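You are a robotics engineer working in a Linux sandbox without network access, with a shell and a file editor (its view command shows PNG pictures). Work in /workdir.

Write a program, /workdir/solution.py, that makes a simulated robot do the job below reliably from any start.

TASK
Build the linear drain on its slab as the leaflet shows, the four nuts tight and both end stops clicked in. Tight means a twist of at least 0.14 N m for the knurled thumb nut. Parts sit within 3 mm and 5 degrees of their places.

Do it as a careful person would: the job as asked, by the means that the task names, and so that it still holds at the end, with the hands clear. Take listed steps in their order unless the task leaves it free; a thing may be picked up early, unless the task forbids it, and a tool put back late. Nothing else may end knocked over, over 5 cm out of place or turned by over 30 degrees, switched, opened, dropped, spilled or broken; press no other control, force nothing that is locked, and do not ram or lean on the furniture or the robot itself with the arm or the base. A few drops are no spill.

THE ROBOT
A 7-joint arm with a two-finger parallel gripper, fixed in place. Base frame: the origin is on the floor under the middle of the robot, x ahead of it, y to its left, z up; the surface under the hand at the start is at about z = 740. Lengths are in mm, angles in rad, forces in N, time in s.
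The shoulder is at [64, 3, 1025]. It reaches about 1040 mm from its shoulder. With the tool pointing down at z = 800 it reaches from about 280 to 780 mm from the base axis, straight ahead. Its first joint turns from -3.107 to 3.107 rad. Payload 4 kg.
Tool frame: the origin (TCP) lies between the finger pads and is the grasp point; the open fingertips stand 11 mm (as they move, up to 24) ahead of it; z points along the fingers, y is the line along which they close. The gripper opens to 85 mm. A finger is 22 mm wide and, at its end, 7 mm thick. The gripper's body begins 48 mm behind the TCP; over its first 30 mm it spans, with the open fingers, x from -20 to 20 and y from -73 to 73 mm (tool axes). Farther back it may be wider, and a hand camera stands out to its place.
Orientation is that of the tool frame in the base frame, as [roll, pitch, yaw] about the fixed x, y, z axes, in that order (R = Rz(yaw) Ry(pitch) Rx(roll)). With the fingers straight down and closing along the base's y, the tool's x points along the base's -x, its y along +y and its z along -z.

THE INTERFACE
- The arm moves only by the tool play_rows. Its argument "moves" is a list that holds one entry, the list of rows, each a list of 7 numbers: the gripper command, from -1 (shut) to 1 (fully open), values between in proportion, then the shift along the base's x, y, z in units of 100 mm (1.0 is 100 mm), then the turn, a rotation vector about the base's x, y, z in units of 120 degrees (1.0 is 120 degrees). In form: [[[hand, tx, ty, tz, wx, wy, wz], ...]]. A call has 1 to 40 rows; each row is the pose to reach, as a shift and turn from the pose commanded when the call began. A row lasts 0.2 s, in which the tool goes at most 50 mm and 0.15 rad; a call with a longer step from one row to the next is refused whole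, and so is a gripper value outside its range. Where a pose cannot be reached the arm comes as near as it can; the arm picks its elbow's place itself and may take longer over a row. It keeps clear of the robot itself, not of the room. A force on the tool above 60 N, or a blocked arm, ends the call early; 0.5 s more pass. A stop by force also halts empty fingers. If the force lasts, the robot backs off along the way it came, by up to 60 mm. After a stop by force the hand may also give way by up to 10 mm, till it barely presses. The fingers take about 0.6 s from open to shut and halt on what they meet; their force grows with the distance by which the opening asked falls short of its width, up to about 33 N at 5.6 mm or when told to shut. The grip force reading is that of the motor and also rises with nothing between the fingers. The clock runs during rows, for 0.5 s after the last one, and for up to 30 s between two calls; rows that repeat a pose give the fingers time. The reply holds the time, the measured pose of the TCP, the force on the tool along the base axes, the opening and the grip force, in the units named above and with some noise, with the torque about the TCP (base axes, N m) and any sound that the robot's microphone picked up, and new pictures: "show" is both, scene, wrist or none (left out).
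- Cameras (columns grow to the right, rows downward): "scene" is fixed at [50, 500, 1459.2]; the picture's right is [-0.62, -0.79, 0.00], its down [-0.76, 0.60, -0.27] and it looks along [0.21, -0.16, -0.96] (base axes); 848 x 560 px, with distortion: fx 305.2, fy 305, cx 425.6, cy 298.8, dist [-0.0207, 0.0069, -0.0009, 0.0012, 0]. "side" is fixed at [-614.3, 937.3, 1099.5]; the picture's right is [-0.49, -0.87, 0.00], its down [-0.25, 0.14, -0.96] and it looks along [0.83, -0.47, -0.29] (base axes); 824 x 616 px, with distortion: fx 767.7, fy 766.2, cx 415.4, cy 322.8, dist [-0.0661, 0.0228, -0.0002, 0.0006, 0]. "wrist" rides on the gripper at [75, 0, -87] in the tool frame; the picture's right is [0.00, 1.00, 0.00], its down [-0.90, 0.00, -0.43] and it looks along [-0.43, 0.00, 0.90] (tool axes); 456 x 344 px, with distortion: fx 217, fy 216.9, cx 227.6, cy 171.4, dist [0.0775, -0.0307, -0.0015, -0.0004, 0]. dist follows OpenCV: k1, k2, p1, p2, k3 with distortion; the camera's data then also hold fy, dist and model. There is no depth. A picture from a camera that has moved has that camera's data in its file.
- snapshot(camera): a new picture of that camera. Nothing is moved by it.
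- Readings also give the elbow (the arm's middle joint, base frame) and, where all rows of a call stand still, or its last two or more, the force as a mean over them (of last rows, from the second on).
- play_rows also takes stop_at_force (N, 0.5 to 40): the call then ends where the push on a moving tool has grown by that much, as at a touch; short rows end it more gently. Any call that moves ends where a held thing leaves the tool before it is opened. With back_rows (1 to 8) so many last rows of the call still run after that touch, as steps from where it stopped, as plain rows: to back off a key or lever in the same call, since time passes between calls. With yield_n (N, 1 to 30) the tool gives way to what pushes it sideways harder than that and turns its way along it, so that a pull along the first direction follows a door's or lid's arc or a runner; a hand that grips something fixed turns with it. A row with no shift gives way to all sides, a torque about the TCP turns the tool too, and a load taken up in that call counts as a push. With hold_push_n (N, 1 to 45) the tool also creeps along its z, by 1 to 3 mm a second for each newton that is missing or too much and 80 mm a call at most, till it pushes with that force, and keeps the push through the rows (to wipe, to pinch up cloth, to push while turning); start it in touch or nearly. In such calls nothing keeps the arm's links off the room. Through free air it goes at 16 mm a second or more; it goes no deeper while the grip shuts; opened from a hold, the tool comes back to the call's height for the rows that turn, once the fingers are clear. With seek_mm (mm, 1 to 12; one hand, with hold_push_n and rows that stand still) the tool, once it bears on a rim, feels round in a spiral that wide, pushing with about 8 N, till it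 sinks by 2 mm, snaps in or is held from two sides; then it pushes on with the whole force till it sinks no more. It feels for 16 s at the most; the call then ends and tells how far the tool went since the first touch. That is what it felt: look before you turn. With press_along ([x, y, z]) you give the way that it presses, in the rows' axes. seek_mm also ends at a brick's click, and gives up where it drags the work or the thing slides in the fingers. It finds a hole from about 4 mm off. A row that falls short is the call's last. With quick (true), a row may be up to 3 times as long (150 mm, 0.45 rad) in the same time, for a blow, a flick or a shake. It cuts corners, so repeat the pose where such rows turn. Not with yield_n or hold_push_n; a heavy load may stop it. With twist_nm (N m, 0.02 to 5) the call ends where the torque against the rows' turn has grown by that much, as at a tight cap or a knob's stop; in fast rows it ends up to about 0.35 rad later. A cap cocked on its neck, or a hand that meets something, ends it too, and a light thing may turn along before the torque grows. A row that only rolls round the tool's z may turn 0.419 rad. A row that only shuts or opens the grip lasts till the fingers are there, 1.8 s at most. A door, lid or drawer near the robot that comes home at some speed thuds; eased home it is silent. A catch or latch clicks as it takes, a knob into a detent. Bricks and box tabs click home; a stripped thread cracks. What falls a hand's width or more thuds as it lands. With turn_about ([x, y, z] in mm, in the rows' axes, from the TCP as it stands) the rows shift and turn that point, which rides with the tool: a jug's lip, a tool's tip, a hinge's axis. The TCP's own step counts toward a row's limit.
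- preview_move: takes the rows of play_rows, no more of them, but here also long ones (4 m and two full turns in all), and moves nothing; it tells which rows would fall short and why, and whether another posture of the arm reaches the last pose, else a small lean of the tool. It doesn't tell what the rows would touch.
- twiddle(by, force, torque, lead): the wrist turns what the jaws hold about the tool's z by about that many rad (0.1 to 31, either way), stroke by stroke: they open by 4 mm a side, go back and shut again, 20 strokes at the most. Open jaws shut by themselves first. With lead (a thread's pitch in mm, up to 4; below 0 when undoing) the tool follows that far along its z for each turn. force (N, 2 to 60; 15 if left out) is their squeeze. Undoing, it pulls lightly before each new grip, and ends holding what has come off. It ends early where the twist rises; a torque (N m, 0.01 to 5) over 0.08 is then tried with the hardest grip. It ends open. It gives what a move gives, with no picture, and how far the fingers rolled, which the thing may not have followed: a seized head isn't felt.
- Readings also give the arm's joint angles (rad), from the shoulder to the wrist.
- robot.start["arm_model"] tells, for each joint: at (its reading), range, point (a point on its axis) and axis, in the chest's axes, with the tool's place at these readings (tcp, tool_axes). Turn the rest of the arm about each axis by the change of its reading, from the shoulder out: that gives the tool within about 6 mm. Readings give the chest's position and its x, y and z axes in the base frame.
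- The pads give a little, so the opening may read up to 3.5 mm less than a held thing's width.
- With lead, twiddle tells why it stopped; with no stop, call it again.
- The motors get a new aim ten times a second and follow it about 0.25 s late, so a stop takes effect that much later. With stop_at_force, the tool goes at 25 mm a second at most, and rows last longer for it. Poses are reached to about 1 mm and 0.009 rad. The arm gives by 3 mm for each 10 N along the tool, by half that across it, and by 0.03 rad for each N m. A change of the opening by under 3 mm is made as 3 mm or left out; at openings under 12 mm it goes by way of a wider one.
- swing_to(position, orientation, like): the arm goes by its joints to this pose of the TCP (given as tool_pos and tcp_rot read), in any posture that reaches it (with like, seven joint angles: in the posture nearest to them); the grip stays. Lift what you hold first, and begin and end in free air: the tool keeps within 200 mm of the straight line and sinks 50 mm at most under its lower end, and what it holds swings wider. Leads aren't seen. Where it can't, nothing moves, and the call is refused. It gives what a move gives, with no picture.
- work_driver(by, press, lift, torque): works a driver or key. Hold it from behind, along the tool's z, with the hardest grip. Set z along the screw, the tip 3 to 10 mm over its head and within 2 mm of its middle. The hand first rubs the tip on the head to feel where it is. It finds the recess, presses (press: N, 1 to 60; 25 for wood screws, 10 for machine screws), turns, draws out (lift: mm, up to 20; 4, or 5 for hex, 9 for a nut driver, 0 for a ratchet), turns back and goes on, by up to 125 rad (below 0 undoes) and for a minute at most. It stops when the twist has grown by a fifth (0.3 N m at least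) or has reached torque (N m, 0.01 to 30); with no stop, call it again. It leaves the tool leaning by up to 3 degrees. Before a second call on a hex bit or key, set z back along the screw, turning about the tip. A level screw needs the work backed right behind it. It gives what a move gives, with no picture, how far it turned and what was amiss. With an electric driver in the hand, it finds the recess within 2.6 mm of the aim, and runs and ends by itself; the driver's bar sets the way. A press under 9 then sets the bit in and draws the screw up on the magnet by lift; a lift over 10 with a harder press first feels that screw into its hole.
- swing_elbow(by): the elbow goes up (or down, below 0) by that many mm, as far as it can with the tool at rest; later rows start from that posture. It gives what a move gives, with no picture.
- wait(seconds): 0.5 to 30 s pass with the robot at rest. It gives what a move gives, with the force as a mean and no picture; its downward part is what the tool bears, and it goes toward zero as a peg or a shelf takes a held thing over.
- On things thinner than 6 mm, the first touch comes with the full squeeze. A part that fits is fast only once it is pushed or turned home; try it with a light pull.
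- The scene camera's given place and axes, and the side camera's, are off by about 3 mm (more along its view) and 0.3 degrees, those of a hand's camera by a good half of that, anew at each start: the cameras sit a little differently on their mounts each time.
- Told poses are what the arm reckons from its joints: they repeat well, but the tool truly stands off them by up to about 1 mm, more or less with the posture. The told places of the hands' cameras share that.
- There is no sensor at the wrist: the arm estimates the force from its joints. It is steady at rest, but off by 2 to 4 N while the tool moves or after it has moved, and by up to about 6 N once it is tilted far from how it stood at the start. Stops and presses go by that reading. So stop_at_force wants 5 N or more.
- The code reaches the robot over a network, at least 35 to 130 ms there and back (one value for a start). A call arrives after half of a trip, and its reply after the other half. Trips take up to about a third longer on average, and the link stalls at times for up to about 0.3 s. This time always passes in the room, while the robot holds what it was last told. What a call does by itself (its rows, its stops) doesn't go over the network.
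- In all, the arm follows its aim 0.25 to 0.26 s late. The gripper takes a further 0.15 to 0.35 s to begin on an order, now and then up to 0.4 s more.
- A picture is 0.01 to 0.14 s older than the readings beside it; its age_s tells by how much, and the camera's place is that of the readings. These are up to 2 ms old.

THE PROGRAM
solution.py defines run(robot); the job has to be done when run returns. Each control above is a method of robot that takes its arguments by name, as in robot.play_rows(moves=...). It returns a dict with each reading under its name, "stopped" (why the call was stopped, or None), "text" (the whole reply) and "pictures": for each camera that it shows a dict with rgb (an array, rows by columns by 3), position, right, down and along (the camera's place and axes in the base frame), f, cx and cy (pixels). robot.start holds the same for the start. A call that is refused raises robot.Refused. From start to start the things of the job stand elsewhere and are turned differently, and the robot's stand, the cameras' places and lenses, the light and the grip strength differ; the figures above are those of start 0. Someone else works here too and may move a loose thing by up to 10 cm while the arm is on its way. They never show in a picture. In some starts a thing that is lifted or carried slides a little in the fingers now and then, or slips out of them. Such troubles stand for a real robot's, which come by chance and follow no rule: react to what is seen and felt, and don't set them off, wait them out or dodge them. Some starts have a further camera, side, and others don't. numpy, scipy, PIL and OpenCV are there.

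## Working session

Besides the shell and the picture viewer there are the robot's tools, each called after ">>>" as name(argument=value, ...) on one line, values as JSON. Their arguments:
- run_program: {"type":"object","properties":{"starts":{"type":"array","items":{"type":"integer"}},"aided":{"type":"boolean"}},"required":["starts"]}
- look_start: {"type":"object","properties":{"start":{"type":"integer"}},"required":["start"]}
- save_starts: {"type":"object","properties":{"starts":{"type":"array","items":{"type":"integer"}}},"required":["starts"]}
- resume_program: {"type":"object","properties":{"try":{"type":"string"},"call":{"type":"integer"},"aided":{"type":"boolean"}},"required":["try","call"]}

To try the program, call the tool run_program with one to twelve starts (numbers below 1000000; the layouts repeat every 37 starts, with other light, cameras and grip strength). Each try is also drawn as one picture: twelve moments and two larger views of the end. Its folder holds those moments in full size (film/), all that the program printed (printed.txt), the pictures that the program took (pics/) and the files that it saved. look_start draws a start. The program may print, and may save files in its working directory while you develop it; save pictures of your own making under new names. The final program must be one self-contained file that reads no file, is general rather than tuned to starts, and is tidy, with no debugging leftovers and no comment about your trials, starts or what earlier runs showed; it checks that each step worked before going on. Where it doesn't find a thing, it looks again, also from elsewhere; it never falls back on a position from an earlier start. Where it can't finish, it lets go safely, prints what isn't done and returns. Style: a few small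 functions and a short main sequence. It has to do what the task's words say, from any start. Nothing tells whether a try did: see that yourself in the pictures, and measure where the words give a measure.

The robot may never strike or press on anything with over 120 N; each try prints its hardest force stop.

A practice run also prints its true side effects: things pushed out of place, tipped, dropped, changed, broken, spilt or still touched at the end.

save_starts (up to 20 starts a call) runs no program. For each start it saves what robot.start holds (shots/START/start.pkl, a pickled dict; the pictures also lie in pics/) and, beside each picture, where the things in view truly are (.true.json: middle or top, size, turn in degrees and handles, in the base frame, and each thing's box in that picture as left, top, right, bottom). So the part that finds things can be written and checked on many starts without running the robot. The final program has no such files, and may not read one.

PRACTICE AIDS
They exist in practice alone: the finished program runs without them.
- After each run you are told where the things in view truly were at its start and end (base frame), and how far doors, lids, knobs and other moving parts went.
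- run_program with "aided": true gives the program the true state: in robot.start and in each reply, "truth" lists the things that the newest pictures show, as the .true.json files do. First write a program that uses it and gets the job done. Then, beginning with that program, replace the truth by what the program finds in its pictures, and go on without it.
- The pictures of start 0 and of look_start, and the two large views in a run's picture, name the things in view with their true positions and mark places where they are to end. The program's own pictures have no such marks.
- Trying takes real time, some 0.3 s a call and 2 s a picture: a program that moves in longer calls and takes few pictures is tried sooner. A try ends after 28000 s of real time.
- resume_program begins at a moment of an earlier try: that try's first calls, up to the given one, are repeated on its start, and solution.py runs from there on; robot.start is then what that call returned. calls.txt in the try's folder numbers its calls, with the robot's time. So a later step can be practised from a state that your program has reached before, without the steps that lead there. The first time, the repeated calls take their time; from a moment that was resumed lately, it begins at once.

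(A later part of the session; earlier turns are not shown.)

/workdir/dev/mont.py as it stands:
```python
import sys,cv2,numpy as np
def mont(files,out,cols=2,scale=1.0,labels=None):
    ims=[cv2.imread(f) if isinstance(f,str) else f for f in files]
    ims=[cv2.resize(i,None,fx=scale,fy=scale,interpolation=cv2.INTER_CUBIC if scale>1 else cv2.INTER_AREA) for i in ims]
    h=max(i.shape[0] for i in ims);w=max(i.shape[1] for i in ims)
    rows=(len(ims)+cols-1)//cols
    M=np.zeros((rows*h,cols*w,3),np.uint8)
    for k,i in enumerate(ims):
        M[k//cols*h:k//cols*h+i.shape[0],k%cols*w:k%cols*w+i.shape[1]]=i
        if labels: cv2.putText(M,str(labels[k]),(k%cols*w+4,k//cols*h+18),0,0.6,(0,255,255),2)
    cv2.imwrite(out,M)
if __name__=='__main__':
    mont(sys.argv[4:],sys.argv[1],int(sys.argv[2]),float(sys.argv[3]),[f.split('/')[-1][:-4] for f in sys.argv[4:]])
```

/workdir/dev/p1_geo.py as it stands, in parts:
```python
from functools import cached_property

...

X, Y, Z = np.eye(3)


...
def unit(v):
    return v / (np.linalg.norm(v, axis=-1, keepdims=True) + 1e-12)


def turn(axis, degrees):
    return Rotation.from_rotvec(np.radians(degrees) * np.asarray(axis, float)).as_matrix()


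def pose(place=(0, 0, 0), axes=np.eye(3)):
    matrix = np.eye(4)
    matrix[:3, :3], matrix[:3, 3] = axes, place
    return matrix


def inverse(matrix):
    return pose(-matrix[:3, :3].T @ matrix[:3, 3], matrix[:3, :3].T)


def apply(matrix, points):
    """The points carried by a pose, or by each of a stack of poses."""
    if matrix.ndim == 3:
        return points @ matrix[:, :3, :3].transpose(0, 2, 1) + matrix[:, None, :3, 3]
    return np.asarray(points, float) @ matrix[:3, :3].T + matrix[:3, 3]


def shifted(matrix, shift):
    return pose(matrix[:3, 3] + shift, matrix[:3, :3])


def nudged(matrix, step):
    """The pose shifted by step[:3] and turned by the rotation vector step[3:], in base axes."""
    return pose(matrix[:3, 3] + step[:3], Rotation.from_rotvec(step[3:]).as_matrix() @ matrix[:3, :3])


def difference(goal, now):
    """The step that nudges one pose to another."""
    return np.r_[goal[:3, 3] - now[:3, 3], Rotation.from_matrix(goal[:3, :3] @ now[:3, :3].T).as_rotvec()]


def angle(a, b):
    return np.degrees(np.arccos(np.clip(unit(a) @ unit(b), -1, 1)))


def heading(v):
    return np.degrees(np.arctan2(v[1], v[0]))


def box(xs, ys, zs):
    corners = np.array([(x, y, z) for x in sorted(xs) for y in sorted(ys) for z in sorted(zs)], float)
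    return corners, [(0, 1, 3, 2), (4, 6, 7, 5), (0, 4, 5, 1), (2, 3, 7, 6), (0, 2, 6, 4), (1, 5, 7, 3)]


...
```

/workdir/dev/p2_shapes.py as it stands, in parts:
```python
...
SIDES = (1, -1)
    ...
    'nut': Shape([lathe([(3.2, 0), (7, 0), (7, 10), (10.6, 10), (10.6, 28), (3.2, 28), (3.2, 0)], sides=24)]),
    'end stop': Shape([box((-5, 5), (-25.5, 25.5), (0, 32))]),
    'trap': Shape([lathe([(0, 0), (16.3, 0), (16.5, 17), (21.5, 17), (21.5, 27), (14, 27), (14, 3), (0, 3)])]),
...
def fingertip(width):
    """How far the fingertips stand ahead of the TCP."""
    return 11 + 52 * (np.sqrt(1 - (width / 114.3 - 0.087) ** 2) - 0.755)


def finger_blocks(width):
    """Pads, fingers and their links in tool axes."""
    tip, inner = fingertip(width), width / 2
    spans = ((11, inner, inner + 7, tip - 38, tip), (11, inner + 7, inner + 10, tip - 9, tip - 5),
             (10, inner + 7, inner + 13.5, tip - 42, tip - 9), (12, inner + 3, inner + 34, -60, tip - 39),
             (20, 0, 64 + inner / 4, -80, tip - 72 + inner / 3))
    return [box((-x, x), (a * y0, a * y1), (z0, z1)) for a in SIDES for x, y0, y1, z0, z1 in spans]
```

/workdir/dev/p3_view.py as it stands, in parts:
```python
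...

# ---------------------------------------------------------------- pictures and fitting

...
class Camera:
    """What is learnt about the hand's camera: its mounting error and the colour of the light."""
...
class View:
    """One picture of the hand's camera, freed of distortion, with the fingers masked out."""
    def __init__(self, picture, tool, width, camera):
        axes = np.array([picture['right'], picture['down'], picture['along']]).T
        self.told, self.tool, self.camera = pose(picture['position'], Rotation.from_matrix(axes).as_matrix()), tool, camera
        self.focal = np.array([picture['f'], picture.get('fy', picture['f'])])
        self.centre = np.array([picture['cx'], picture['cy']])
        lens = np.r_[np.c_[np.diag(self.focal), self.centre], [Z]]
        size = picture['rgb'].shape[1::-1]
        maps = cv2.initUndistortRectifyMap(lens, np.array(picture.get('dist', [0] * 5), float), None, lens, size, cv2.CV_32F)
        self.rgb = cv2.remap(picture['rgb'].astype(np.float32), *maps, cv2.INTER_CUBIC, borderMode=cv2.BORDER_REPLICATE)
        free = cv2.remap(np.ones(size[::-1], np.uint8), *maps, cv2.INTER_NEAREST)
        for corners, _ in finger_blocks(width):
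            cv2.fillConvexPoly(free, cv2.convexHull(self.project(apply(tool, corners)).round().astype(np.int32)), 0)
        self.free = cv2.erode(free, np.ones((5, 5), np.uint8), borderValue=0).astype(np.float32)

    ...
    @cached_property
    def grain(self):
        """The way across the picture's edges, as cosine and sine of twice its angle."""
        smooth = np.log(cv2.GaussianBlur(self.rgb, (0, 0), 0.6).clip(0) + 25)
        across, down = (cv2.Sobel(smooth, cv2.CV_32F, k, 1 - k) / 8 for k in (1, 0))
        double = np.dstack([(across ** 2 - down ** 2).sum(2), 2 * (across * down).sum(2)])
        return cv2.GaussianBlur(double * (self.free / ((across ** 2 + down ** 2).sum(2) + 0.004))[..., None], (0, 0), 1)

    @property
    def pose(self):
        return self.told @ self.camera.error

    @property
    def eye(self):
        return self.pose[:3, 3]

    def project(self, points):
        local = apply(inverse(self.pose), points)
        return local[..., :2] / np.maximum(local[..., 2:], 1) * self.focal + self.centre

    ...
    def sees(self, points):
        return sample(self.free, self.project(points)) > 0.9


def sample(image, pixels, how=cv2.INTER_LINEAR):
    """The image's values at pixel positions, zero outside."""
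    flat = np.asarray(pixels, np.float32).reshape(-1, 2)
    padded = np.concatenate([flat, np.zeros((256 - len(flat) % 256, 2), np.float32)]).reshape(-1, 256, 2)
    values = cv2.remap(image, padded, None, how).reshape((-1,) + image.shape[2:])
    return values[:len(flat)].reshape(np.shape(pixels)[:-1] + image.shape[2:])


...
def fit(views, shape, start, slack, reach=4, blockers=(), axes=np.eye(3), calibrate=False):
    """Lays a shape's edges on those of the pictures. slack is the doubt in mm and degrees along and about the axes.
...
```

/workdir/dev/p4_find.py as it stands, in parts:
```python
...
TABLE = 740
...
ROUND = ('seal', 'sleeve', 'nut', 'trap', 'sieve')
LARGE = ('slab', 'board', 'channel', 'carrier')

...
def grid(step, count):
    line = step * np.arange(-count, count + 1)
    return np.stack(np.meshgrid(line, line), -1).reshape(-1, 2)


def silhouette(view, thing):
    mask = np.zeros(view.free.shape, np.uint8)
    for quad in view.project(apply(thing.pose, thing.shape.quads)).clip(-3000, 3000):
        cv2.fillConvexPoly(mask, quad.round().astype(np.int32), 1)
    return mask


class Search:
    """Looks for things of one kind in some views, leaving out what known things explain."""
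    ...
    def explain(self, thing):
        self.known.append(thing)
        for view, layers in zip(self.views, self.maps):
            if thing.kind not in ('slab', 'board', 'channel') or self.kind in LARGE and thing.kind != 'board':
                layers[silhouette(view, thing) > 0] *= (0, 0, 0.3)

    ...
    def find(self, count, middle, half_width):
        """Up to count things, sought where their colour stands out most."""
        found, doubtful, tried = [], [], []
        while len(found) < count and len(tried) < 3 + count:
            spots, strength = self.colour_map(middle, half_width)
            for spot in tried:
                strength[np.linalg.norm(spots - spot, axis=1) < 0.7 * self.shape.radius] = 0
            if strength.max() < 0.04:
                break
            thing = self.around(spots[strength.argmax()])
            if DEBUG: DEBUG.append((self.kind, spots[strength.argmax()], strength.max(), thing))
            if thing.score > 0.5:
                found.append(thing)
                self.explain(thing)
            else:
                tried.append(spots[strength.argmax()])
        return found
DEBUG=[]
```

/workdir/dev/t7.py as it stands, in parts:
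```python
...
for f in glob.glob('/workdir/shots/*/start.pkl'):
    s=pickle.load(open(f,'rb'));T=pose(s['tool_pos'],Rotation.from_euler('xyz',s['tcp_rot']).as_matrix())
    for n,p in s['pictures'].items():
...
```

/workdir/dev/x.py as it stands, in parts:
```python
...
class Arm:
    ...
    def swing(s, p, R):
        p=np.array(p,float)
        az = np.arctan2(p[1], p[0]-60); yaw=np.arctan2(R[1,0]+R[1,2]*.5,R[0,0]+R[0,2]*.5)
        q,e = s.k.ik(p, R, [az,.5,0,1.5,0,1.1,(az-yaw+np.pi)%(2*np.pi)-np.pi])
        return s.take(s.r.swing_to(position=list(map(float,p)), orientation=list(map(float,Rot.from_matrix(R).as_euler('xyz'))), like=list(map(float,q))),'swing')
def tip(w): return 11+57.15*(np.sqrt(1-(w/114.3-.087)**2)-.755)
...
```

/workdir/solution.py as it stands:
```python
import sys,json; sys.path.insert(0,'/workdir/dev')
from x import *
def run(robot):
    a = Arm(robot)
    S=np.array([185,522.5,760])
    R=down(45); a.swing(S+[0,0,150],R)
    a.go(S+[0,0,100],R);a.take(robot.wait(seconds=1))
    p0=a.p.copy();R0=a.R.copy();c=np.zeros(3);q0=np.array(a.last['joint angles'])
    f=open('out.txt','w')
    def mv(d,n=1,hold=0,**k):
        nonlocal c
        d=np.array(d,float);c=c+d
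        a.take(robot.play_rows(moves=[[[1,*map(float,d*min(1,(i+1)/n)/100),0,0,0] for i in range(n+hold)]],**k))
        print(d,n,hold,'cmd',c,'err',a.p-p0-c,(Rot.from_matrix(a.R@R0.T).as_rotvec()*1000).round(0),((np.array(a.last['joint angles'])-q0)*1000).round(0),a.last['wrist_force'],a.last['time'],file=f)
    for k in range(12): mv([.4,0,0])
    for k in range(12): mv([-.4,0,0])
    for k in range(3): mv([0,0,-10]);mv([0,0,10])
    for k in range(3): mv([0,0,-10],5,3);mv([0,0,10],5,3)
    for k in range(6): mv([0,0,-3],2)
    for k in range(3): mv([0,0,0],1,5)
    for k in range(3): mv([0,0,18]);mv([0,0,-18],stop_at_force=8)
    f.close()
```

```bash
cd /workdir/dev; python3 - <<'E'
s=open('p2_shapes.py').read()
i=s.index('def finger_blocks')
s=s[:i]+'''def finger_blocks(width):
    """Pads, fingers and their links in tool axes, as ranges of x, y and z."""
    tip, inner = fingertip(width), width / 2
    spans = ((11, inner, inner + 7, tip - 38, tip), (11, inner + 7, inner + 10, tip - 9, tip - 5),
             (10, inner + 7, inner + 13.5, tip - 42, tip - 9), (12, inner + 3, inner + 34, -60, tip - 39),
             (20, 0, 64 + inner / 4, -95, tip - 72 + inner / 3))
    return [((-x, x), (a * y0, a * y1), (z0, z1)) for x, y0, y1, z0, z1 in spans for a in SIDES]


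# The palm with the wrist, the camera, the box opposite it and the arm's own camera.
BODY_BLOCKS = [((-38, 38), (-38, 38), (-350, -80)), ((38, 98), (-14, 14), (-125, -80)),
               ((-54, -38), (-24, 24), (-124, -80)), ((38, 80), (-48, 48), (-168, -141))]
'''
open('p2_shapes.py','w').write(s)
s=open('p3_view.py').read()
s=s.replace('''        for corners, _ in finger_blocks(width):
            cv2.fillConvexPoly(free, cv2.convexHull(self.project(apply(tool, corners)).round().astype(np.int32)), 0)''','''        for block in finger_blocks(width):
            corners = self.project(apply(tool, box(*block)[0]))
            cv2.fillConvexPoly(free, cv2.convexHull(corners.round().astype(np.int32)), 0)''')
open('p3_view.py','w').write(s)
s=open('p4_find.py').read()
s=s.replace('''            if thing.kind not in ('slab', 'board', 'channel') or self.kind in LARGE and thing.kind != 'board':
                layers[silhouette(view, thing) > 0] *= (0, 0, 0.3)''','''            if thing.kind != 'board' or self.kind == 'board':
                layers[silhouette(view, thing) > 0] *= (0, 0, 0.3)''')
s=s.replace("if thing.score > 0.5:","if thing.score > SURE.get(self.kind, 0.5):").replace("LARGE = (","SURE = {'slab': 0.85, 'board': 0.65}\nLARGE = (")
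s=s.replace("            if DEBUG: DEBUG.append((self.kind, spots[strength.argmax()], strength.max(), thing))\n","            note('found', self.kind, spots[strength.argmax()], round(strength.max(), 2), thing)  # DEV\n").replace("DEBUG=[]\n","")
s=s.replace('''    @property
    def place(self):''','''    def __repr__(self): return f'<{self.kind} {self.place.round(1)} z{self.pose[:3, 2].round(2)} x{heading(self.pose[:3, 0]):.1f} s{self.score:.2f}>'  # DEV
    @property
    def place(self):''')
open('p4_find.py','w').write(s)
s=open('p1_geo.py').read()
s=s.replace("X, Y, Z = np.eye(3)\n","import sys; sys.path.insert(0, '/workdir/dev'); from devlog import *  # DEV\nX, Y, Z = np.eye(3)\n")
s=s.replace('''def heading(v):''','''def signed_angle(a, b, axis):
    return np.degrees(np.arctan2(np.cross(a, b) @ axis, a @ b))


def wrapped(degrees, period=360):
    return (degrees + period / 2) % period - period / 2


def swing(a, b):
    """The least turn that takes one direction to another, as a rotation vector."""
    return unit(np.cross(a, b)) * np.radians(angle(a, b))


def heading(v):''')
open('p1_geo.py','w').write(s)
E
cat > devlog.py <<'E'
import numpy as np,os,time,pickle,re
import cv2; cv2.setNumThreads(1)
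try:
    from threadpoolctl import threadpool_limits; threadpool_limits(1)
except Exception: pass
np.set_printoptions(precision=2,suppress=True,linewidth=250)
class DEV:
    out=None;calls=0
def note(*a):
    t=' '.join(f'{x:.2f}' if isinstance(x,(float,np.floating)) else str(x) for x in a)
    t=re.sub(r' +',' ',t).replace('[ ','[').replace(' ]',']')
    if DEV.out=='print': print(t)
    elif DEV.out is None:
        with open('log.txt','a') as f: print(t,file=f)
def note_reply(name,r,options):
    DEV.calls+=1
    rest=[l for l in r['text'].split('\n') if not l.startswith(('chest','elbow','joint','time','tool_pos','tcp_rot','wrist_','width','gripper_f')) and l.strip()]
    note(f'  #{DEV.calls}',name,{k:v for k,v in options.items() if k not in('moves','position','orientation','like')} or '',f"t{r['time']}",np.array(r['tool_pos']),'F',np.array(r['wrist_force']),'w',r['width'],'g',r['gripper_force'],'q',np.round(r['joint angles'],1),' | '.join(rest)[:400],'STOP '+str(r['stopped']) if r['stopped'] else '')
def keep(name,x):
    pickle.dump(x,open(name+'.pkl','wb'))
E
cat > p5_arm.py <<'E'
from p4_find import *


# ---------------------------------------------------------------- the arm and the room around it

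SHOULDER = np.array([60, 0, 1025.0])
UPPER_ARM, FOREARM, WRIST = 421, 314, 309.5
LENS, SIGHT = np.array([75, 0, -87.0]), unit(np.array([-0.22, 0, 0.97]))
OPEN = 85


class Mishap(Exception):
    """A step went wrong, and may be tried again after a new look."""


def pointing_down(yaw, tilt=0):
    """Tool axes with x toward yaw, and the fingers tilted that way."""
    return turn(Z, yaw) @ turn(X, 180) @ turn(Y, tilt)


def lean_and_spin(tool):
    """How the tool leans from pointing down, and how it is spun from facing away from the robot."""
    lean = swing(-Z, tool[:3, 2])
    return lean, wrapped(heading(Rotation.from_rotvec(-lean).apply(tool[:3, 0])) - heading(tool[:3, 3] - SHOULDER))


def strain(tool):
    """How awkward a tool pose is for the arm with its elbow up; infinite where it can't be had."""
    reach = tool[:3, 3] - WRIST * tool[:3, 2] - SHOULDER
    stretch, way, left = np.linalg.norm(reach), unit(reach), unit(np.cross(Z, reach))
    if not 255 < stretch < 718:
        return np.inf
    along = (stretch ** 2 + UPPER_ARM ** 2 - FOREARM ** 2) / (2 * stretch)
    forearm = unit(reach - along * way - np.sqrt(UPPER_ARM ** 2 - along ** 2) * np.cross(way, left))
    hinge, bend = unit(np.cross(forearm, tool[:3, 2])), angle(forearm, tool[:3, 2])
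    twist = abs(signed_angle(left, hinge, forearm))
    roll = max(abs(signed_angle(-hinge, tool[:3, 1], tool[:3, 2])), abs(lean_and_spin(tool)[1]))
    if bend > 110 or twist > 115 or roll > 152:
        return np.inf
    excess = np.array([300 - stretch, stretch - 685, 22 - bend, bend - 95, twist - 70, roll - 105])
    return excess.clip(0) @ (1 / 45, 1 / 30, 1 / 15, 1 / 15, 1 / 40, 1 / 40) + roll / 600


def way_between(start, goal):
    """Poses from start to goal that never spin the tool through the stop of the wrist."""
    (lean, spin), (last_lean, last_spin) = lean_and_spin(start), lean_and_spin(goal)
    shift = goal[:3, 3] - start[:3, 3]
    count = 1 + int(max(np.linalg.norm(shift) / 35, (np.degrees(np.linalg.norm(last_lean - lean)) + abs(last_spin - spin)) / 7))
    poses = []
    for share in np.linspace(0, 1, count + 1):
        place = start[:3, 3] + share * shift
        upright = pointing_down(heading(place - SHOULDER) + spin + share * (last_spin - spin))
        poses.append(pose(place, Rotation.from_rotvec(lean + share * (last_lean - lean)).as_matrix() @ upright))
    return poses


def skin(blocks, spacing):
    """Points all over the surface of some blocks."""
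    points = []
    for block in blocks:
        lines = [np.linspace(a, b, 2 + int(abs(b - a) / spacing)) for a, b in block]
        mesh = np.stack(np.meshgrid(*lines, indexing='ij'), -1)
        shell = np.ones(mesh.shape[:3], bool)
        shell[1:-1, 1:-1, 1:-1] = False
        points.append(mesh[shell])
    return np.concatenate(points)


@lru_cache(None)
def hand_points(width, opening, margin):
    """Points on the fingers as they close from opening to width, with a margin around them, and on the rest."""
    tip, outer = fingertip(width), opening / 2 + margin
    fingers = [((-x, x), (a * width / 2, a * (outer + thick)), (tip - back, tip - front)) for a in SIDES
               for x, thick, back, front in ((8, 7, 2, 0), (11 + margin, 7, 5, 2), (11 + margin, 10, 9, 5),
                                             (11 + margin, 13.5, 40, 9))]
    return skin(fingers, 2.5), skin(finger_blocks(opening)[6:] + BODY_BLOCKS, 11)


class Ground:
    """The height of whatever stands at each millimetre of the bench."""

    def __init__(self, middle, heights=None):
        self.middle = middle[:2].round()
        self.heights = np.full((1500, 1500), TABLE, np.float32) if heights is None else heights

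    def cells(self, points):
        return (np.asarray(points)[..., :2] - self.middle + 750.5).astype(np.int32).clip(0, 1499)

    def __call__(self, points, heights=None):
        cells = self.cells(points)
        return (self.heights if heights is None else heights)[cells[..., 1], cells[..., 0]]

    def under(self, things):
        """This ground with some things on it."""
        quads = [quad for thing in things for quad in apply(thing.pose, thing.shape.quads)]
        heights = np.zeros_like(self.heights)
        for quad in sorted(quads, key=lambda corners: corners[:, 2].max()):
            cv2.fillConvexPoly(heights, self.cells(quad), float(quad[:, 2].max()))
        return Ground(self.middle, np.maximum(heights, self.heights))

    @cached_property
    def widened(self):
        return cv2.dilate(self.heights, cv2.getStructuringElement(cv2.MORPH_ELLIPSE, (15, 15)))

    def clearance(self, tool, fine, coarse):
        """The least height over the ground of points on the tool, the coarse ones with a margin."""
        fine, coarse = apply(tool, fine), apply(tool, coarse)
        return min((fine[:, 2] - self(fine)).min(), (coarse[:, 2] - self(coarse, self.widened)).min() - 4)


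class Arm:
    """Moves the tool. aim follows the commanded pose, about which the readings scatter."""

    def __init__(self, robot):
        self.robot, self.camera, self.opening = robot, Camera(), OPEN
        self.read(robot.start)

    def read(self, reply, aim=None):
        self.reply, self.width, self.force = reply, reply['width'], np.array(reply['wrist_force'])
        self.pose = pose(reply['tool_pos'], Rotation.from_euler('xyz', reply['tcp_rot']).as_matrix())
        self.arrived = aim is not None and not reply['stopped'] and np.all(
            np.abs(difference(aim, self.pose)) < (3, 3, 3, 0.03, 0.03, 0.03))
        self.readings = min(self.readings + 1, 5) if self.arrived else 1
        self.aim = nudged(aim, difference(self.pose, aim) / self.readings) if self.arrived else self.pose
        return self.arrived

    def call(self, name, aim=None, **options):
        reply = getattr(self.robot, name)(**options)
        note_reply(name, reply, options)  # DEV
        return self.read(reply, aim)

    def follow(self, poses, **options):
        """Plays one row for each pose, and tells whether the tool got to the last."""
        for first in range(0, len(poses), 40):
            rows = [np.r_[2 * self.opening / OPEN - 1, difference(goal, self.aim) / np.repeat([100, np.radians(120)], 3)]
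                    for goal in poses[first:first + 40]]
            if not self.call('play_rows', poses[first + len(rows) - 1], moves=[np.array(rows).tolist()], **options):
                return False
        return True

    def line(self, start, goal, step=35):
        change = difference(goal, start)
        count = 1 + int(max(np.linalg.norm(change[:3]) / step, np.linalg.norm(change[3:]) / 0.13))
        return [nudged(start, change * k / count) for k in range(1, count + 1)]

    def move(self, goal, step=35, **options):
        return self.follow(self.line(self.aim, goal, step) + [goal], **options)

    def stay(self, rows, **options):
        return self.follow([self.aim] * rows, **options)

    def grip(self, opening):
        self.opening = float(np.clip(opening, 0, OPEN))
        self.stay(3)

    def swing_to(self, goal):
        """Goes by the joints, into the posture with the elbow up."""
        like = [np.radians(heading(goal[:3, 3] - SHOULDER)), 0.5, 0, 1.5, 0, 1.1, -np.radians(lean_and_spin(goal)[1])]
        turns = Rotation.from_matrix(goal[:3, :3]).as_euler('xyz')
        try:
            return self.call('swing_to', goal, position=goal[:3, 3].tolist(), orientation=turns.tolist(), like=like)
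        except self.robot.Refused:
            return False

    def travel(self, goal, ground, load=np.zeros((0, 3))):
        """Goes up, across and down to the goal, so that the hand and its load stay over everything."""
        fine, coarse = hand_points(round(self.width), round(max(self.width, self.opening)), 0)
        points, way = np.r_[fine[::7], coarse, load], way_between(self.aim, goal)
        level = max(step[2, 3] + 6 - ground.clearance(step, points[:1], points) for step in way)
        way = way_between(*(shifted(end, Z * max(0, level - end[2, 3])) for end in (self.aim, goal)))
        corners = [self.aim, way[0], *way, way[-1], goal, goal]
        return self.follow([step for a, b in zip(corners, corners[1:]) for step in self.line(a, b, 45)])

    def look(self):
        self.call('snapshot', self.aim, camera='wrist')
        return View(self.reply['pictures']['wrist'], self.pose, self.width, self.camera)


def vantage(target, distance, yaw, tilt):
    """The tool pose whose camera has the target well in sight at a distance."""
    axes = pointing_down(yaw, tilt)
    return pose(target - axes @ (LENS + distance * SIGHT), axes)
E
sed -i 's/from functools import cached_property/from functools import cached_property, lru_cache/' p1_geo.py
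cat > p6_bench.py <<'E'
from p5_arm import *


# ---------------------------------------------------------------- knowing the bench

KIT = {'sleeve': 4, 'sieve': 1, 'bridge': 2, 'strip': 3, 'channel': 1, 'carrier': 1, 'trap': 1, 'seal': 1,
       'end stop': 2, 'nut': 4}


class Bench:
    """Where the slab, the boards, the loose parts and the built parts are."""

    def __init__(self, arm):
        self.arm, self.boards, self.loose, self.built = arm, [], [], []
        self.slab = self.find_slab()
        self.bare = self.room = Ground(self.slab.place).under([self.slab])
        self.find_boards()

    def find_slab(self):
        """Looks round from high up, then turns the hand over the slab to learn the camera's errors."""
        arm = self.arm
        for bearing, radius in ((60, 560), (85, 560), (30, 560), (0, 520), (120, 520), (-45, 520), (-90, 520)):
            target = np.r_[SHOULDER[:2], TABLE] + turn(Z, bearing) @ X * radius
            goal = vantage(target, 450, bearing, 14)
            if arm.swing_to(goal) or arm.follow(way_between(arm.aim, shifted(arm.aim, Z * 80)) + way_between(shifted(arm.aim, Z * 80), goal)):
                self.overview = [arm.look()]
                for slab in Search(self.overview, 'slab', Ground(target), ()).find(1, target, 450):
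                    return self.calibrate(slab)
        raise Mishap('the slab is nowhere to be seen')

    def calibrate(self, slab):
        arm, views = self.arm, []
        bearing = heading(slab.place - SHOULDER)
        yaw = bearing - 90 + wrapped(heading(slab.pose[:3, 0]) - bearing + 90, 180)
        slab.pose = pose(np.r_[slab.place[:2], TABLE + 20], turn(Z, yaw))
        for spin, tilt, height in ((0, 22, 150), (0, -18, 130), (-125, 0, 110), (-40, 0, 110), (45, 0, 110), (130, 0, 110)):
            axes = pointing_down(bearing + spin, tilt)
            if arm.follow(way_between(arm.aim, pose(slab.place - height * axes[:, 2], axes))) and arm.stay(1):
                views.append(arm.look())
        for reach in (8, 4, 2):
            slab.pose = fit(views, slab.shape, slab.pose, (9, 9, 0.7, 0.1, 0.1, 3), reach, calibrate=True)[0]
        spots = apply(slab.pose, np.c_[grid(12, 7) * (1.9, 1), np.zeros(225)])
        arm.camera.grey = np.median(np.concatenate([sample(view.rgb, view.project(spots[view.sees(spots)])) for view in views]), 0)
        note('slab', slab, difference(arm.camera.error, np.eye(4)) * [1, 1, 1, 1e3, 1e3, 1e3], arm.camera.grey)  # DEV
        self.overview += views
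        return slab

    def view_of(self, target, distance, spins=(0, -40, 40, -80, 80)):
        """A picture of a spot from about straight above, or from as near to that as the arm gets."""
        bearing = heading(target - SHOULDER)
        goals = [(strain(goal) + abs(tilt - 13) / 30 + abs(spin) / 200, goal) for spin in spins for tilt in (13, 0, -12, 25, 37)
                 for goal in [vantage(target, distance, bearing + spin, tilt)]]
        self.arm.travel(min(goals, key=lambda entry: entry[0])[1], self.room)
        return self.arm.look()

    def find_boards(self):
        views = self.overview[:1] + [self.view_of(apply(self.slab.pose, (300 * side, -30, 0)), 400) for side in SIDES]
        self.boards = Search(views, 'board', Ground(self.slab.place), [self.slab]).find(2, self.slab.place, 550)
        self.overview += views[1:]

    def survey(self):
        views = []
        for board in self.boards:
            centre = apply(inverse(self.slab.pose), board.place)
            for x, y in ((-70, 100), (-70, -20), (-70, -140), (90, -140), (90, -20), (90, 100)):
                views.append(self.view_of(apply(self.slab.pose, centre + (x, y, 0)), 250))
        return views
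E
cat > build.py <<'E'
import sys,glob,re
dev='--final' not in sys.argv
files=sorted(glob.glob('/workdir/dev/p[0-9]_*.py'))+[a for a in sys.argv[1:] if a.endswith('.py')]
out=''
for f in files:
    s=open(f).read();s=re.sub(r'^from p\d_\w+ import \*\n','',s,flags=re.M)
    if not dev: s=''.join(l for l in s.splitlines(True) if '# DEV' not in l)
    out+=s
open('/workdir/solution.py','w').write(out);compile(out,'solution.py','exec');print(out.count('\n'),'lines')
E
cat > r_survey.py <<'E'

def run(robot):
    import json; json.dump(robot.start.get('truth'),open('truth.json','w'))
    b=Bench(Arm(robot)); b.survey()
    keep('state',dict(slab=b.slab.pose,boards=[x.pose for x in b.boards],err=b.arm.camera.error,grey=b.arm.camera.grey))
E
python3 build.py r_survey.py; python3 -c "import threadpoolctl"; env | grep -i thread
```

```text
783 linesTraceback (most recent call last):
  File "<string>", line 1, in <module>
    import threadpoolctl
ModuleNotFoundError: No module named 'threadpoolctl'
```

>>> run_program(starts=[49], aided=true)

```text
start 49: the program crashed; ended at 6 s after 2 calls; force stops 0; side effects: none; picture: runs/012_start49/film.png
truly, at the start (base frame, mm): outlet seal middle [435.0, 357.0, 763.0], turned -45.0 degrees; height sleeve middle [324.0, 339.0, 748.0], turned 32.0 degrees; height sleeve middle [452.0, 454.0, 748.0], turned 48.0 degrees; height sleeve middle [521.0, 248.0, 768.0], turned 136.0 degrees; height sleeve middle [344.0, 362.0, 748.0], turned 88.0 degrees; drain channel middle [29.0, 787.0, 779.0], turned 45.0 degrees; support bridge middle [639.0, 250.0, 748.0], turned 118.0 degrees; support bridge middle [567.0, 317.0, 766.0], turned -75.0 degrees; odour trap middle [488.0, 304.0, 765.0], turned -45.0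 degrees; hair sieve middle [505.0, 194.0, 767.0], turned -152.0 degrees; tile carrier middle [114.0, 702.0, 756.0], turned 45.0 degrees; stone strip middle [525.0, 467.0, 758.0], turned 152.0 degrees; stone strip middle [594.0, 410.0, 758.0], turned 45.0 degrees; stone strip middle [647.0, 357.0, 758.0], turned 45.0 degrees; knurled thumb nut middle [383.0, 317.0, 766.0], turned -45.0 degrees; knurled thumb nut middle [422.0, 278.0, 766.0], turned -45.0 degrees
truly, at the end (base frame, mm): outlet seal middle [435.0, 357.0, 763.0], turned -45.0 degrees; height sleeve middle [324.0, 339.0, 748.0], turned 32.0 degrees; height sleeve middle [452.0, 454.0, 748.0], turned 48.0 degrees; height sleeve middle [521.0, 248.0, 768.0], turned 136.0 degrees; height sleeve middle [344.0, 362.0, 748.0], turned 88.0 degrees; drain channel middle [29.0, 787.0, 779.0], turned 45.0 degrees; support bridge middle [639.0, 250.0, 748.0], turned 118.0 degrees; support bridge middle [567.0, 317.0, 766.0], turned -75.0 degrees; odour trap middle [488.0, 304.0, 765.0], turned -45.0 degrees; hair sieve middle [505.0, 194.0, 767.0], turned -152.0 degrees; tile carrier middle [114.0, 702.0, 756.0], turned 45.0 degrees; stone strip middle [525.0, 467.0, 758.0], turned 152.0 degrees; stone strip middle [594.0, 410.0, 758.0], turned 45.0 degrees; stone strip middle [647.0, 357.0, 758.0], turned 45.0 degrees; knurled thumb nut middle [383.0, 317.0, 766.0], turned -45.0 degrees; knurled thumb nut middle [422.0, 278.0, 766.0], turned -45.0 degrees
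Traceback (most recent call last):
  File "solution.py", line 782, in run
    b=Bench(Arm(robot)); b.survey()
  File "solution.py", line 726, in __init__
    self.slab = self.find_slab()
                ~~~~~~~~~~~~~~^^
  File "solution.py", line 737, in find_slab
    self.overview = [arm.look()]
                     ~~~~~~~~^^
  File "solution.py", line 705, in look
    self.call('snapshot', self.aim, camera='wrist')
    ~~~~~~~~~^^^^^^^^^^^^^^^^^^^^^^^^^^^^^^^^^^^^^^
  File "solution.py", line 659, in call
    note_reply(name, reply, options)  # DEV
    ~~~~~~~~~~^^^^^^^^^^^^^^^^^^^^^^
  File "/workdir/dev/devlog.py", line 18, in note_reply
    note(f'  #{DEV.calls}',name,{k:v for k,v in options.items() if k not in('moves','position','orientation','like')} or '',f"t{r['time']}",np.array(r['tool_pos']),'F',np.array(r['wrist_force']),'w',r['width'],'g',r['gripper_force'],'q',np.round(r['joint angles'],1),' | '.join(rest)[:400],'STOP '+str(r['stopped']) if r['stopped'] else '')
                                                                                                                                ~^^^^^^^^
KeyError: 'time'
```

```bash
cd /workdir; d=$(ls -d runs/* | tail -n 1); grep -v snapshot $d/log.txt | cut -c1-220;  python3 dev/mont.py dev/m1.png 6 0.66 $(ls $d/pics/*wrist.png | tail -n +2)
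```

```text
 #1 swing_to t5.6 [309.6 431.7 1087.5] F [-0.1 -0.6 1.3] w 85.30 g 0.10 q [1. 0.3 -0.1 1.4 0. 1.2 -0.] 
```

View /workdir/dev/m1.png

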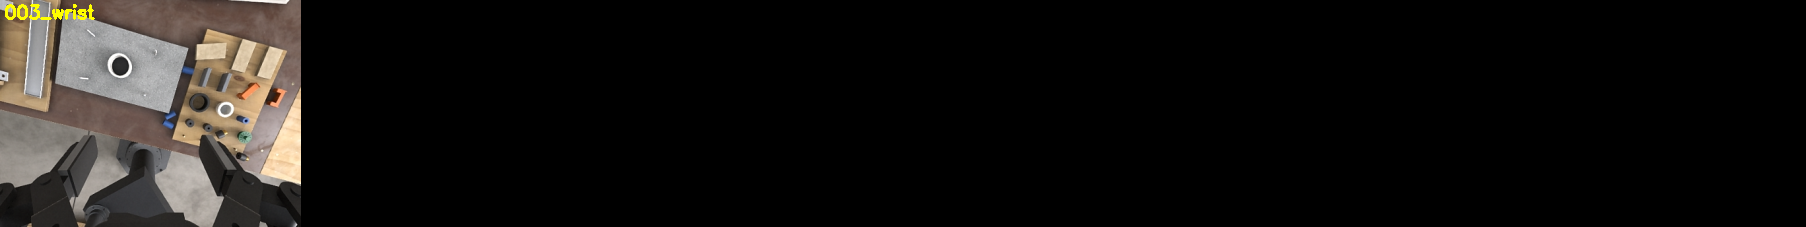

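```bash
cd /workdir/dev; python3 - <<'E'
s=open('p5_arm.py').read()
s=s.replace("        self.call('snapshot', self.aim, camera='wrist')\n","        self.stay(1, show='wrist')\n")
open('p5_arm.py','w').write(s)
s=open('p6_bench.py').read()
s=s.replace(" and arm.stay(1):",":")
open('p6_bench.py','w').write(s)
E
python3 build.py r_survey.py
```

```text
783 lines
```

>>> run_program(starts=[49], aided=true)

```text
start 49: the program ran to its end; ended at 94 s after 42 calls; force stops 0; side effects: none; picture: runs/013_start49/film.png
truly, at the start (base frame, mm): outlet seal middle [435.0, 357.0, 763.0], turned -45.0 degrees; height sleeve middle [324.0, 339.0, 748.0], turned 32.0 degrees; height sleeve middle [452.0, 454.0, 748.0], turned 48.0 degrees; height sleeve middle [521.0, 248.0, 768.0], turned 136.0 degrees; height sleeve middle [344.0, 362.0, 748.0], turned 88.0 degrees; drain channel middle [29.0, 787.0, 779.0], turned 45.0 degrees; support bridge middle [639.0, 250.0, 748.0], turned 118.0 degrees; support bridge middle [567.0, 317.0, 766.0], turned -75.0 degrees; odour trap middle [488.0, 304.0, 765.0], turned -45.0 degrees; hair sieve middle [505.0, 194.0, 767.0], turned -152.0 degrees; tile carrier middle [114.0, 702.0, 756.0], turned 45.0 degrees; stone strip middle [525.0, 467.0, 758.0], turned 152.0 degrees; stone strip middle [594.0, 410.0, 758.0], turned 45.0 degrees; stone strip middle [647.0, 357.0, 758.0], turned 45.0 degrees; knurled thumb nut middle [383.0, 317.0, 766.0], turned -45.0 degrees; knurled thumb nut middle [422.0, 278.0, 766.0], turned -45.0 degrees
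truly, at the end (base frame, mm): outlet seal middle [435.0, 357.0, 763.0], turned -45.0 degrees; height sleeve middle [324.0, 339.0, 748.0], turned 32.0 degrees; height sleeve middle [452.0, 454.0, 748.0], turned 48.0 degrees; height sleeve middle [521.0, 248.0, 768.0], turned 136.0 degrees; height sleeve middle [344.0, 362.0, 748.0], turned 88.0 degrees; drain channel middle [29.0, 787.0, 779.0], turned 45.0 degrees; support bridge middle [639.0, 250.0, 748.0], turned 118.0 degrees; support bridge middle [567.0, 317.0, 766.0], turned -75.0 degrees; odour trap middle [488.0, 304.0, 765.0], turned -45.0 degrees; hair sieve middle [505.0, 194.0, 767.0], turned -152.0 degrees; tile carrier middle [114.0, 702.0, 756.0], turned 45.0 degrees; stone strip middle [525.0, 467.0, 758.0], turned 152.0 degrees; stone strip middle [594.0, 410.0, 758.0], turned 45.0 degrees; stone strip middle [647.0, 357.0, 758.0], turned 45.0 degrees; knurled thumb nut middle [383.0, 317.0, 766.0], turned -45.0 degrees; knurled thumb nut middle [422.0, 278.0, 766.0], turned -45.0 degrees
```

```bash
cd /workdir; d=$(ls -d runs/* | tail -n 1); grep -v show $d/log.txt | cut -c1-200;  python3 dev/mont.py dev/m1.png 7 0.57 $(ls $d/pics/*wrist.png | tail -n +2)
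```

```text
 #1 swing_to t5.6 [310.1 431.7 1087.2] F [-1.1 -1. 1.2] w 85.30 g 0.10 q [1. 0.3 -0.1 1.4 0. 1.2 -0.] 
found slab [-110. 504.54] 0.42 <slab [-86.3 488. 760.1] z[-0. -0. 1.] x135.2 s0.46>
found slab [340. 524.1] 0.39 <slab [286.6 560.3 760.8] z[0.01 -0. 1.] x135.2 s1.09>
 #3 play_rows t9.3 [264.5 508.5 899.] F [1.3 -0.1 0.9] w 85.30 g 0.00 q [1.1 0.5 -0.1 1.8 0.1 0.5 -0.1] 
 #5 play_rows t13.1 [298.8 591. 884.9] F [-1.4 -1.3 0.5] w 85.30 g 0.00 q [1.2 1.3 -0.1 0.1 0.1 2. 0.] out of reach, approached as far as the arm can: row 7 (row 7: joint 4, 6 at its end (1 is at the 
 #6 play_rows t18.0 [286.4 559.5 870.2] F [0.9 0.2 -0.9] w 85.30 g 0.10 q [1.3 0.8 0.3 1.1 -0.2 1.2 -2.] 
 #8 play_rows t22.3 [286.6 559.6 869.1] F [-0.8 0.1 -0.3] w 85.30 g 0.00 q [1.2 0.9 -0.1 1.1 0. 1.2 -0.7] 
 #10 play_rows t26.6 [286.9 560.6 870.1] F [-0.2 -0.7 0.6] w 85.30 g 0.10 q [1. 0.9 -0.4 1.1 0.3 1.2 0.6] 
 #12 play_rows t31.0 [287.1 560.3 869.4] F [-0.8 -1.1 0.1] w 85.30 g 0.10 q [0.9 1. -0.7 1.1 0.6 1.3 1.9] 
slab <slab [289. 558.5 760.3] z[0. 0. 1.] x-44.9 s1.09> [1.91 0.95 0.57 1.87 1.33 1.05] [140.69 141.19 141.53]
 #14 play_rows t40.8 [436.3 291.1 1058.8] F [0.3 0.9 -0.3] w 85.30 g 0.00 q [0.5 0.2 -0.2 1.6 0.1 1.1 -0.] 
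 #15 play_rows t42.0 [437.2 291.9 1058.9] F [0. 0.1 -0.4] w 85.30 g 0.00 q [0.5 0.3 -0.2 1.6 0.1 1.1 -0.] mean force: [0.17, 0.75, -0.49] 
 #17 play_rows t47.5 [56.1 633.5 1040.4] F [2.3 -0.8 -0.3] w 85.30 g 0.10 q [1.3 0.5 -0.5 1.3 0.3 0.9 -0.2] mean force: [2.11, -0.62, -0.1] 
found board [480.31 295.44] 0.35 <board [508.5 325.6 746.1] z[0. 0. 1.] x45.0 s0.94>
found board [73.79 749.79] 0.26 <board [56.8 758.4 747.] z[-0. 0.01 1.] x45.3 s0.93>
 #19 play_rows t53.9 [489.8 408.5 894.6] F [1. -0.1 0.9] w 85.30 g 0.10 q [0.6 0.7 -0.2 1.5 0.2 0.8 -0.1] mean force: [0.79, -0.06, 0.99] 
 #21 play_rows t57.1 [404.6 323.7 894.8] F [0.7 -0.5 -0.5] w 85.30 g 0.10 q [0.6 0.4 -0.2 1.9 0.2 0.6 -0.2] mean force: [0.54, -0.35, -0.51] 
 #23 play_rows t60.4 [320.4 239.1 894.8] F [0.8 0. -0.7] w 85.30 g 0.00 q [0.5 0.2 -0.3 2.2 0.1 0.5 -0.1] mean force: [0.76, -0.04, -0.82] 
 #25 play_rows t63.9 [422.6 143.3 894.9] F [-0.9 0. -0.4] w 85.30 g 0.10 q [0.3 0.3 -0.1 2.1 0.1 0.5 -0.1] mean force: [-0.86, 0.02, -0.33] 
 #27 play_rows t67.2 [509.6 223.6 894.] F [-0.2 -0.5 0.2] w 85.30 g 0.10 q [0.4 0.5 -0.1 1.8 0.1 0.6 -0.1] mean force: [0.12, -0.02, 0.33] 
 #29 play_rows t70.4 [595.3 305.9 894.2] F [1. 0.5 1.] w 85.30 g 0.10 q [0.4 0.7 -0.1 1.4 0.1 0.8 -0.1] mean force: [0.87, 0.68, 1.13] 
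 #31 play_rows t77.1 [75.9 794.7 881.] F [0.9 -0.4 0.5] w 85.30 g 0.00 q [1.5 1. -0.3 0.8 0.3 0.9 -0.2] mean force: [0.96, -0.44, 0.39] 
 #33 play_rows t80.2 [-2.5 739.1 895.5] F [0.2 0.3 1.1] w 85.30 g 0.00 q [1.6 1.1 -0.3 0.7 0.3 1.2 -0.1] mean force: [0.29, -0.27, 1.33] 
 #35 play_rows t83.5 [-80.3 655.1 895.6] F [1.3 -0.5 -0.4] w 85.30 g 0.10 q [1.6 0.8 -0.4 1.1 0.3 1. -0.2] mean force: [1.11, -0.45, -0.55] 
 #37 play_rows t86.9 [25.3 541.4 895.9] F [0.1 0.6 0.5] w 85.30 g 0.00 q [1.4 0.6 -0.3 1.7 0.3 0.7 -0.2] mean force: [0.15, 0.68, 0.47] 
 #39 play_rows t90.2 [102.8 625.8 895.4] F [-0.7 -1.4 -0.1] w 85.30 g 0.10 q [1.3 0.7 -0.3 1.3 0.3 0.9 -0.2] mean force: [-0.64, -1.34, 0.07] 
 #41 play_rows t93.5 [182.1 712. 894.5] F [-0.2 -0.6 -1.1] w 85.30 g 0.00 q [1.3 1. -0.3 0.8 0.3 1.1 -0.1] mean force: [-0.07, -0.41, -0.88] 
```

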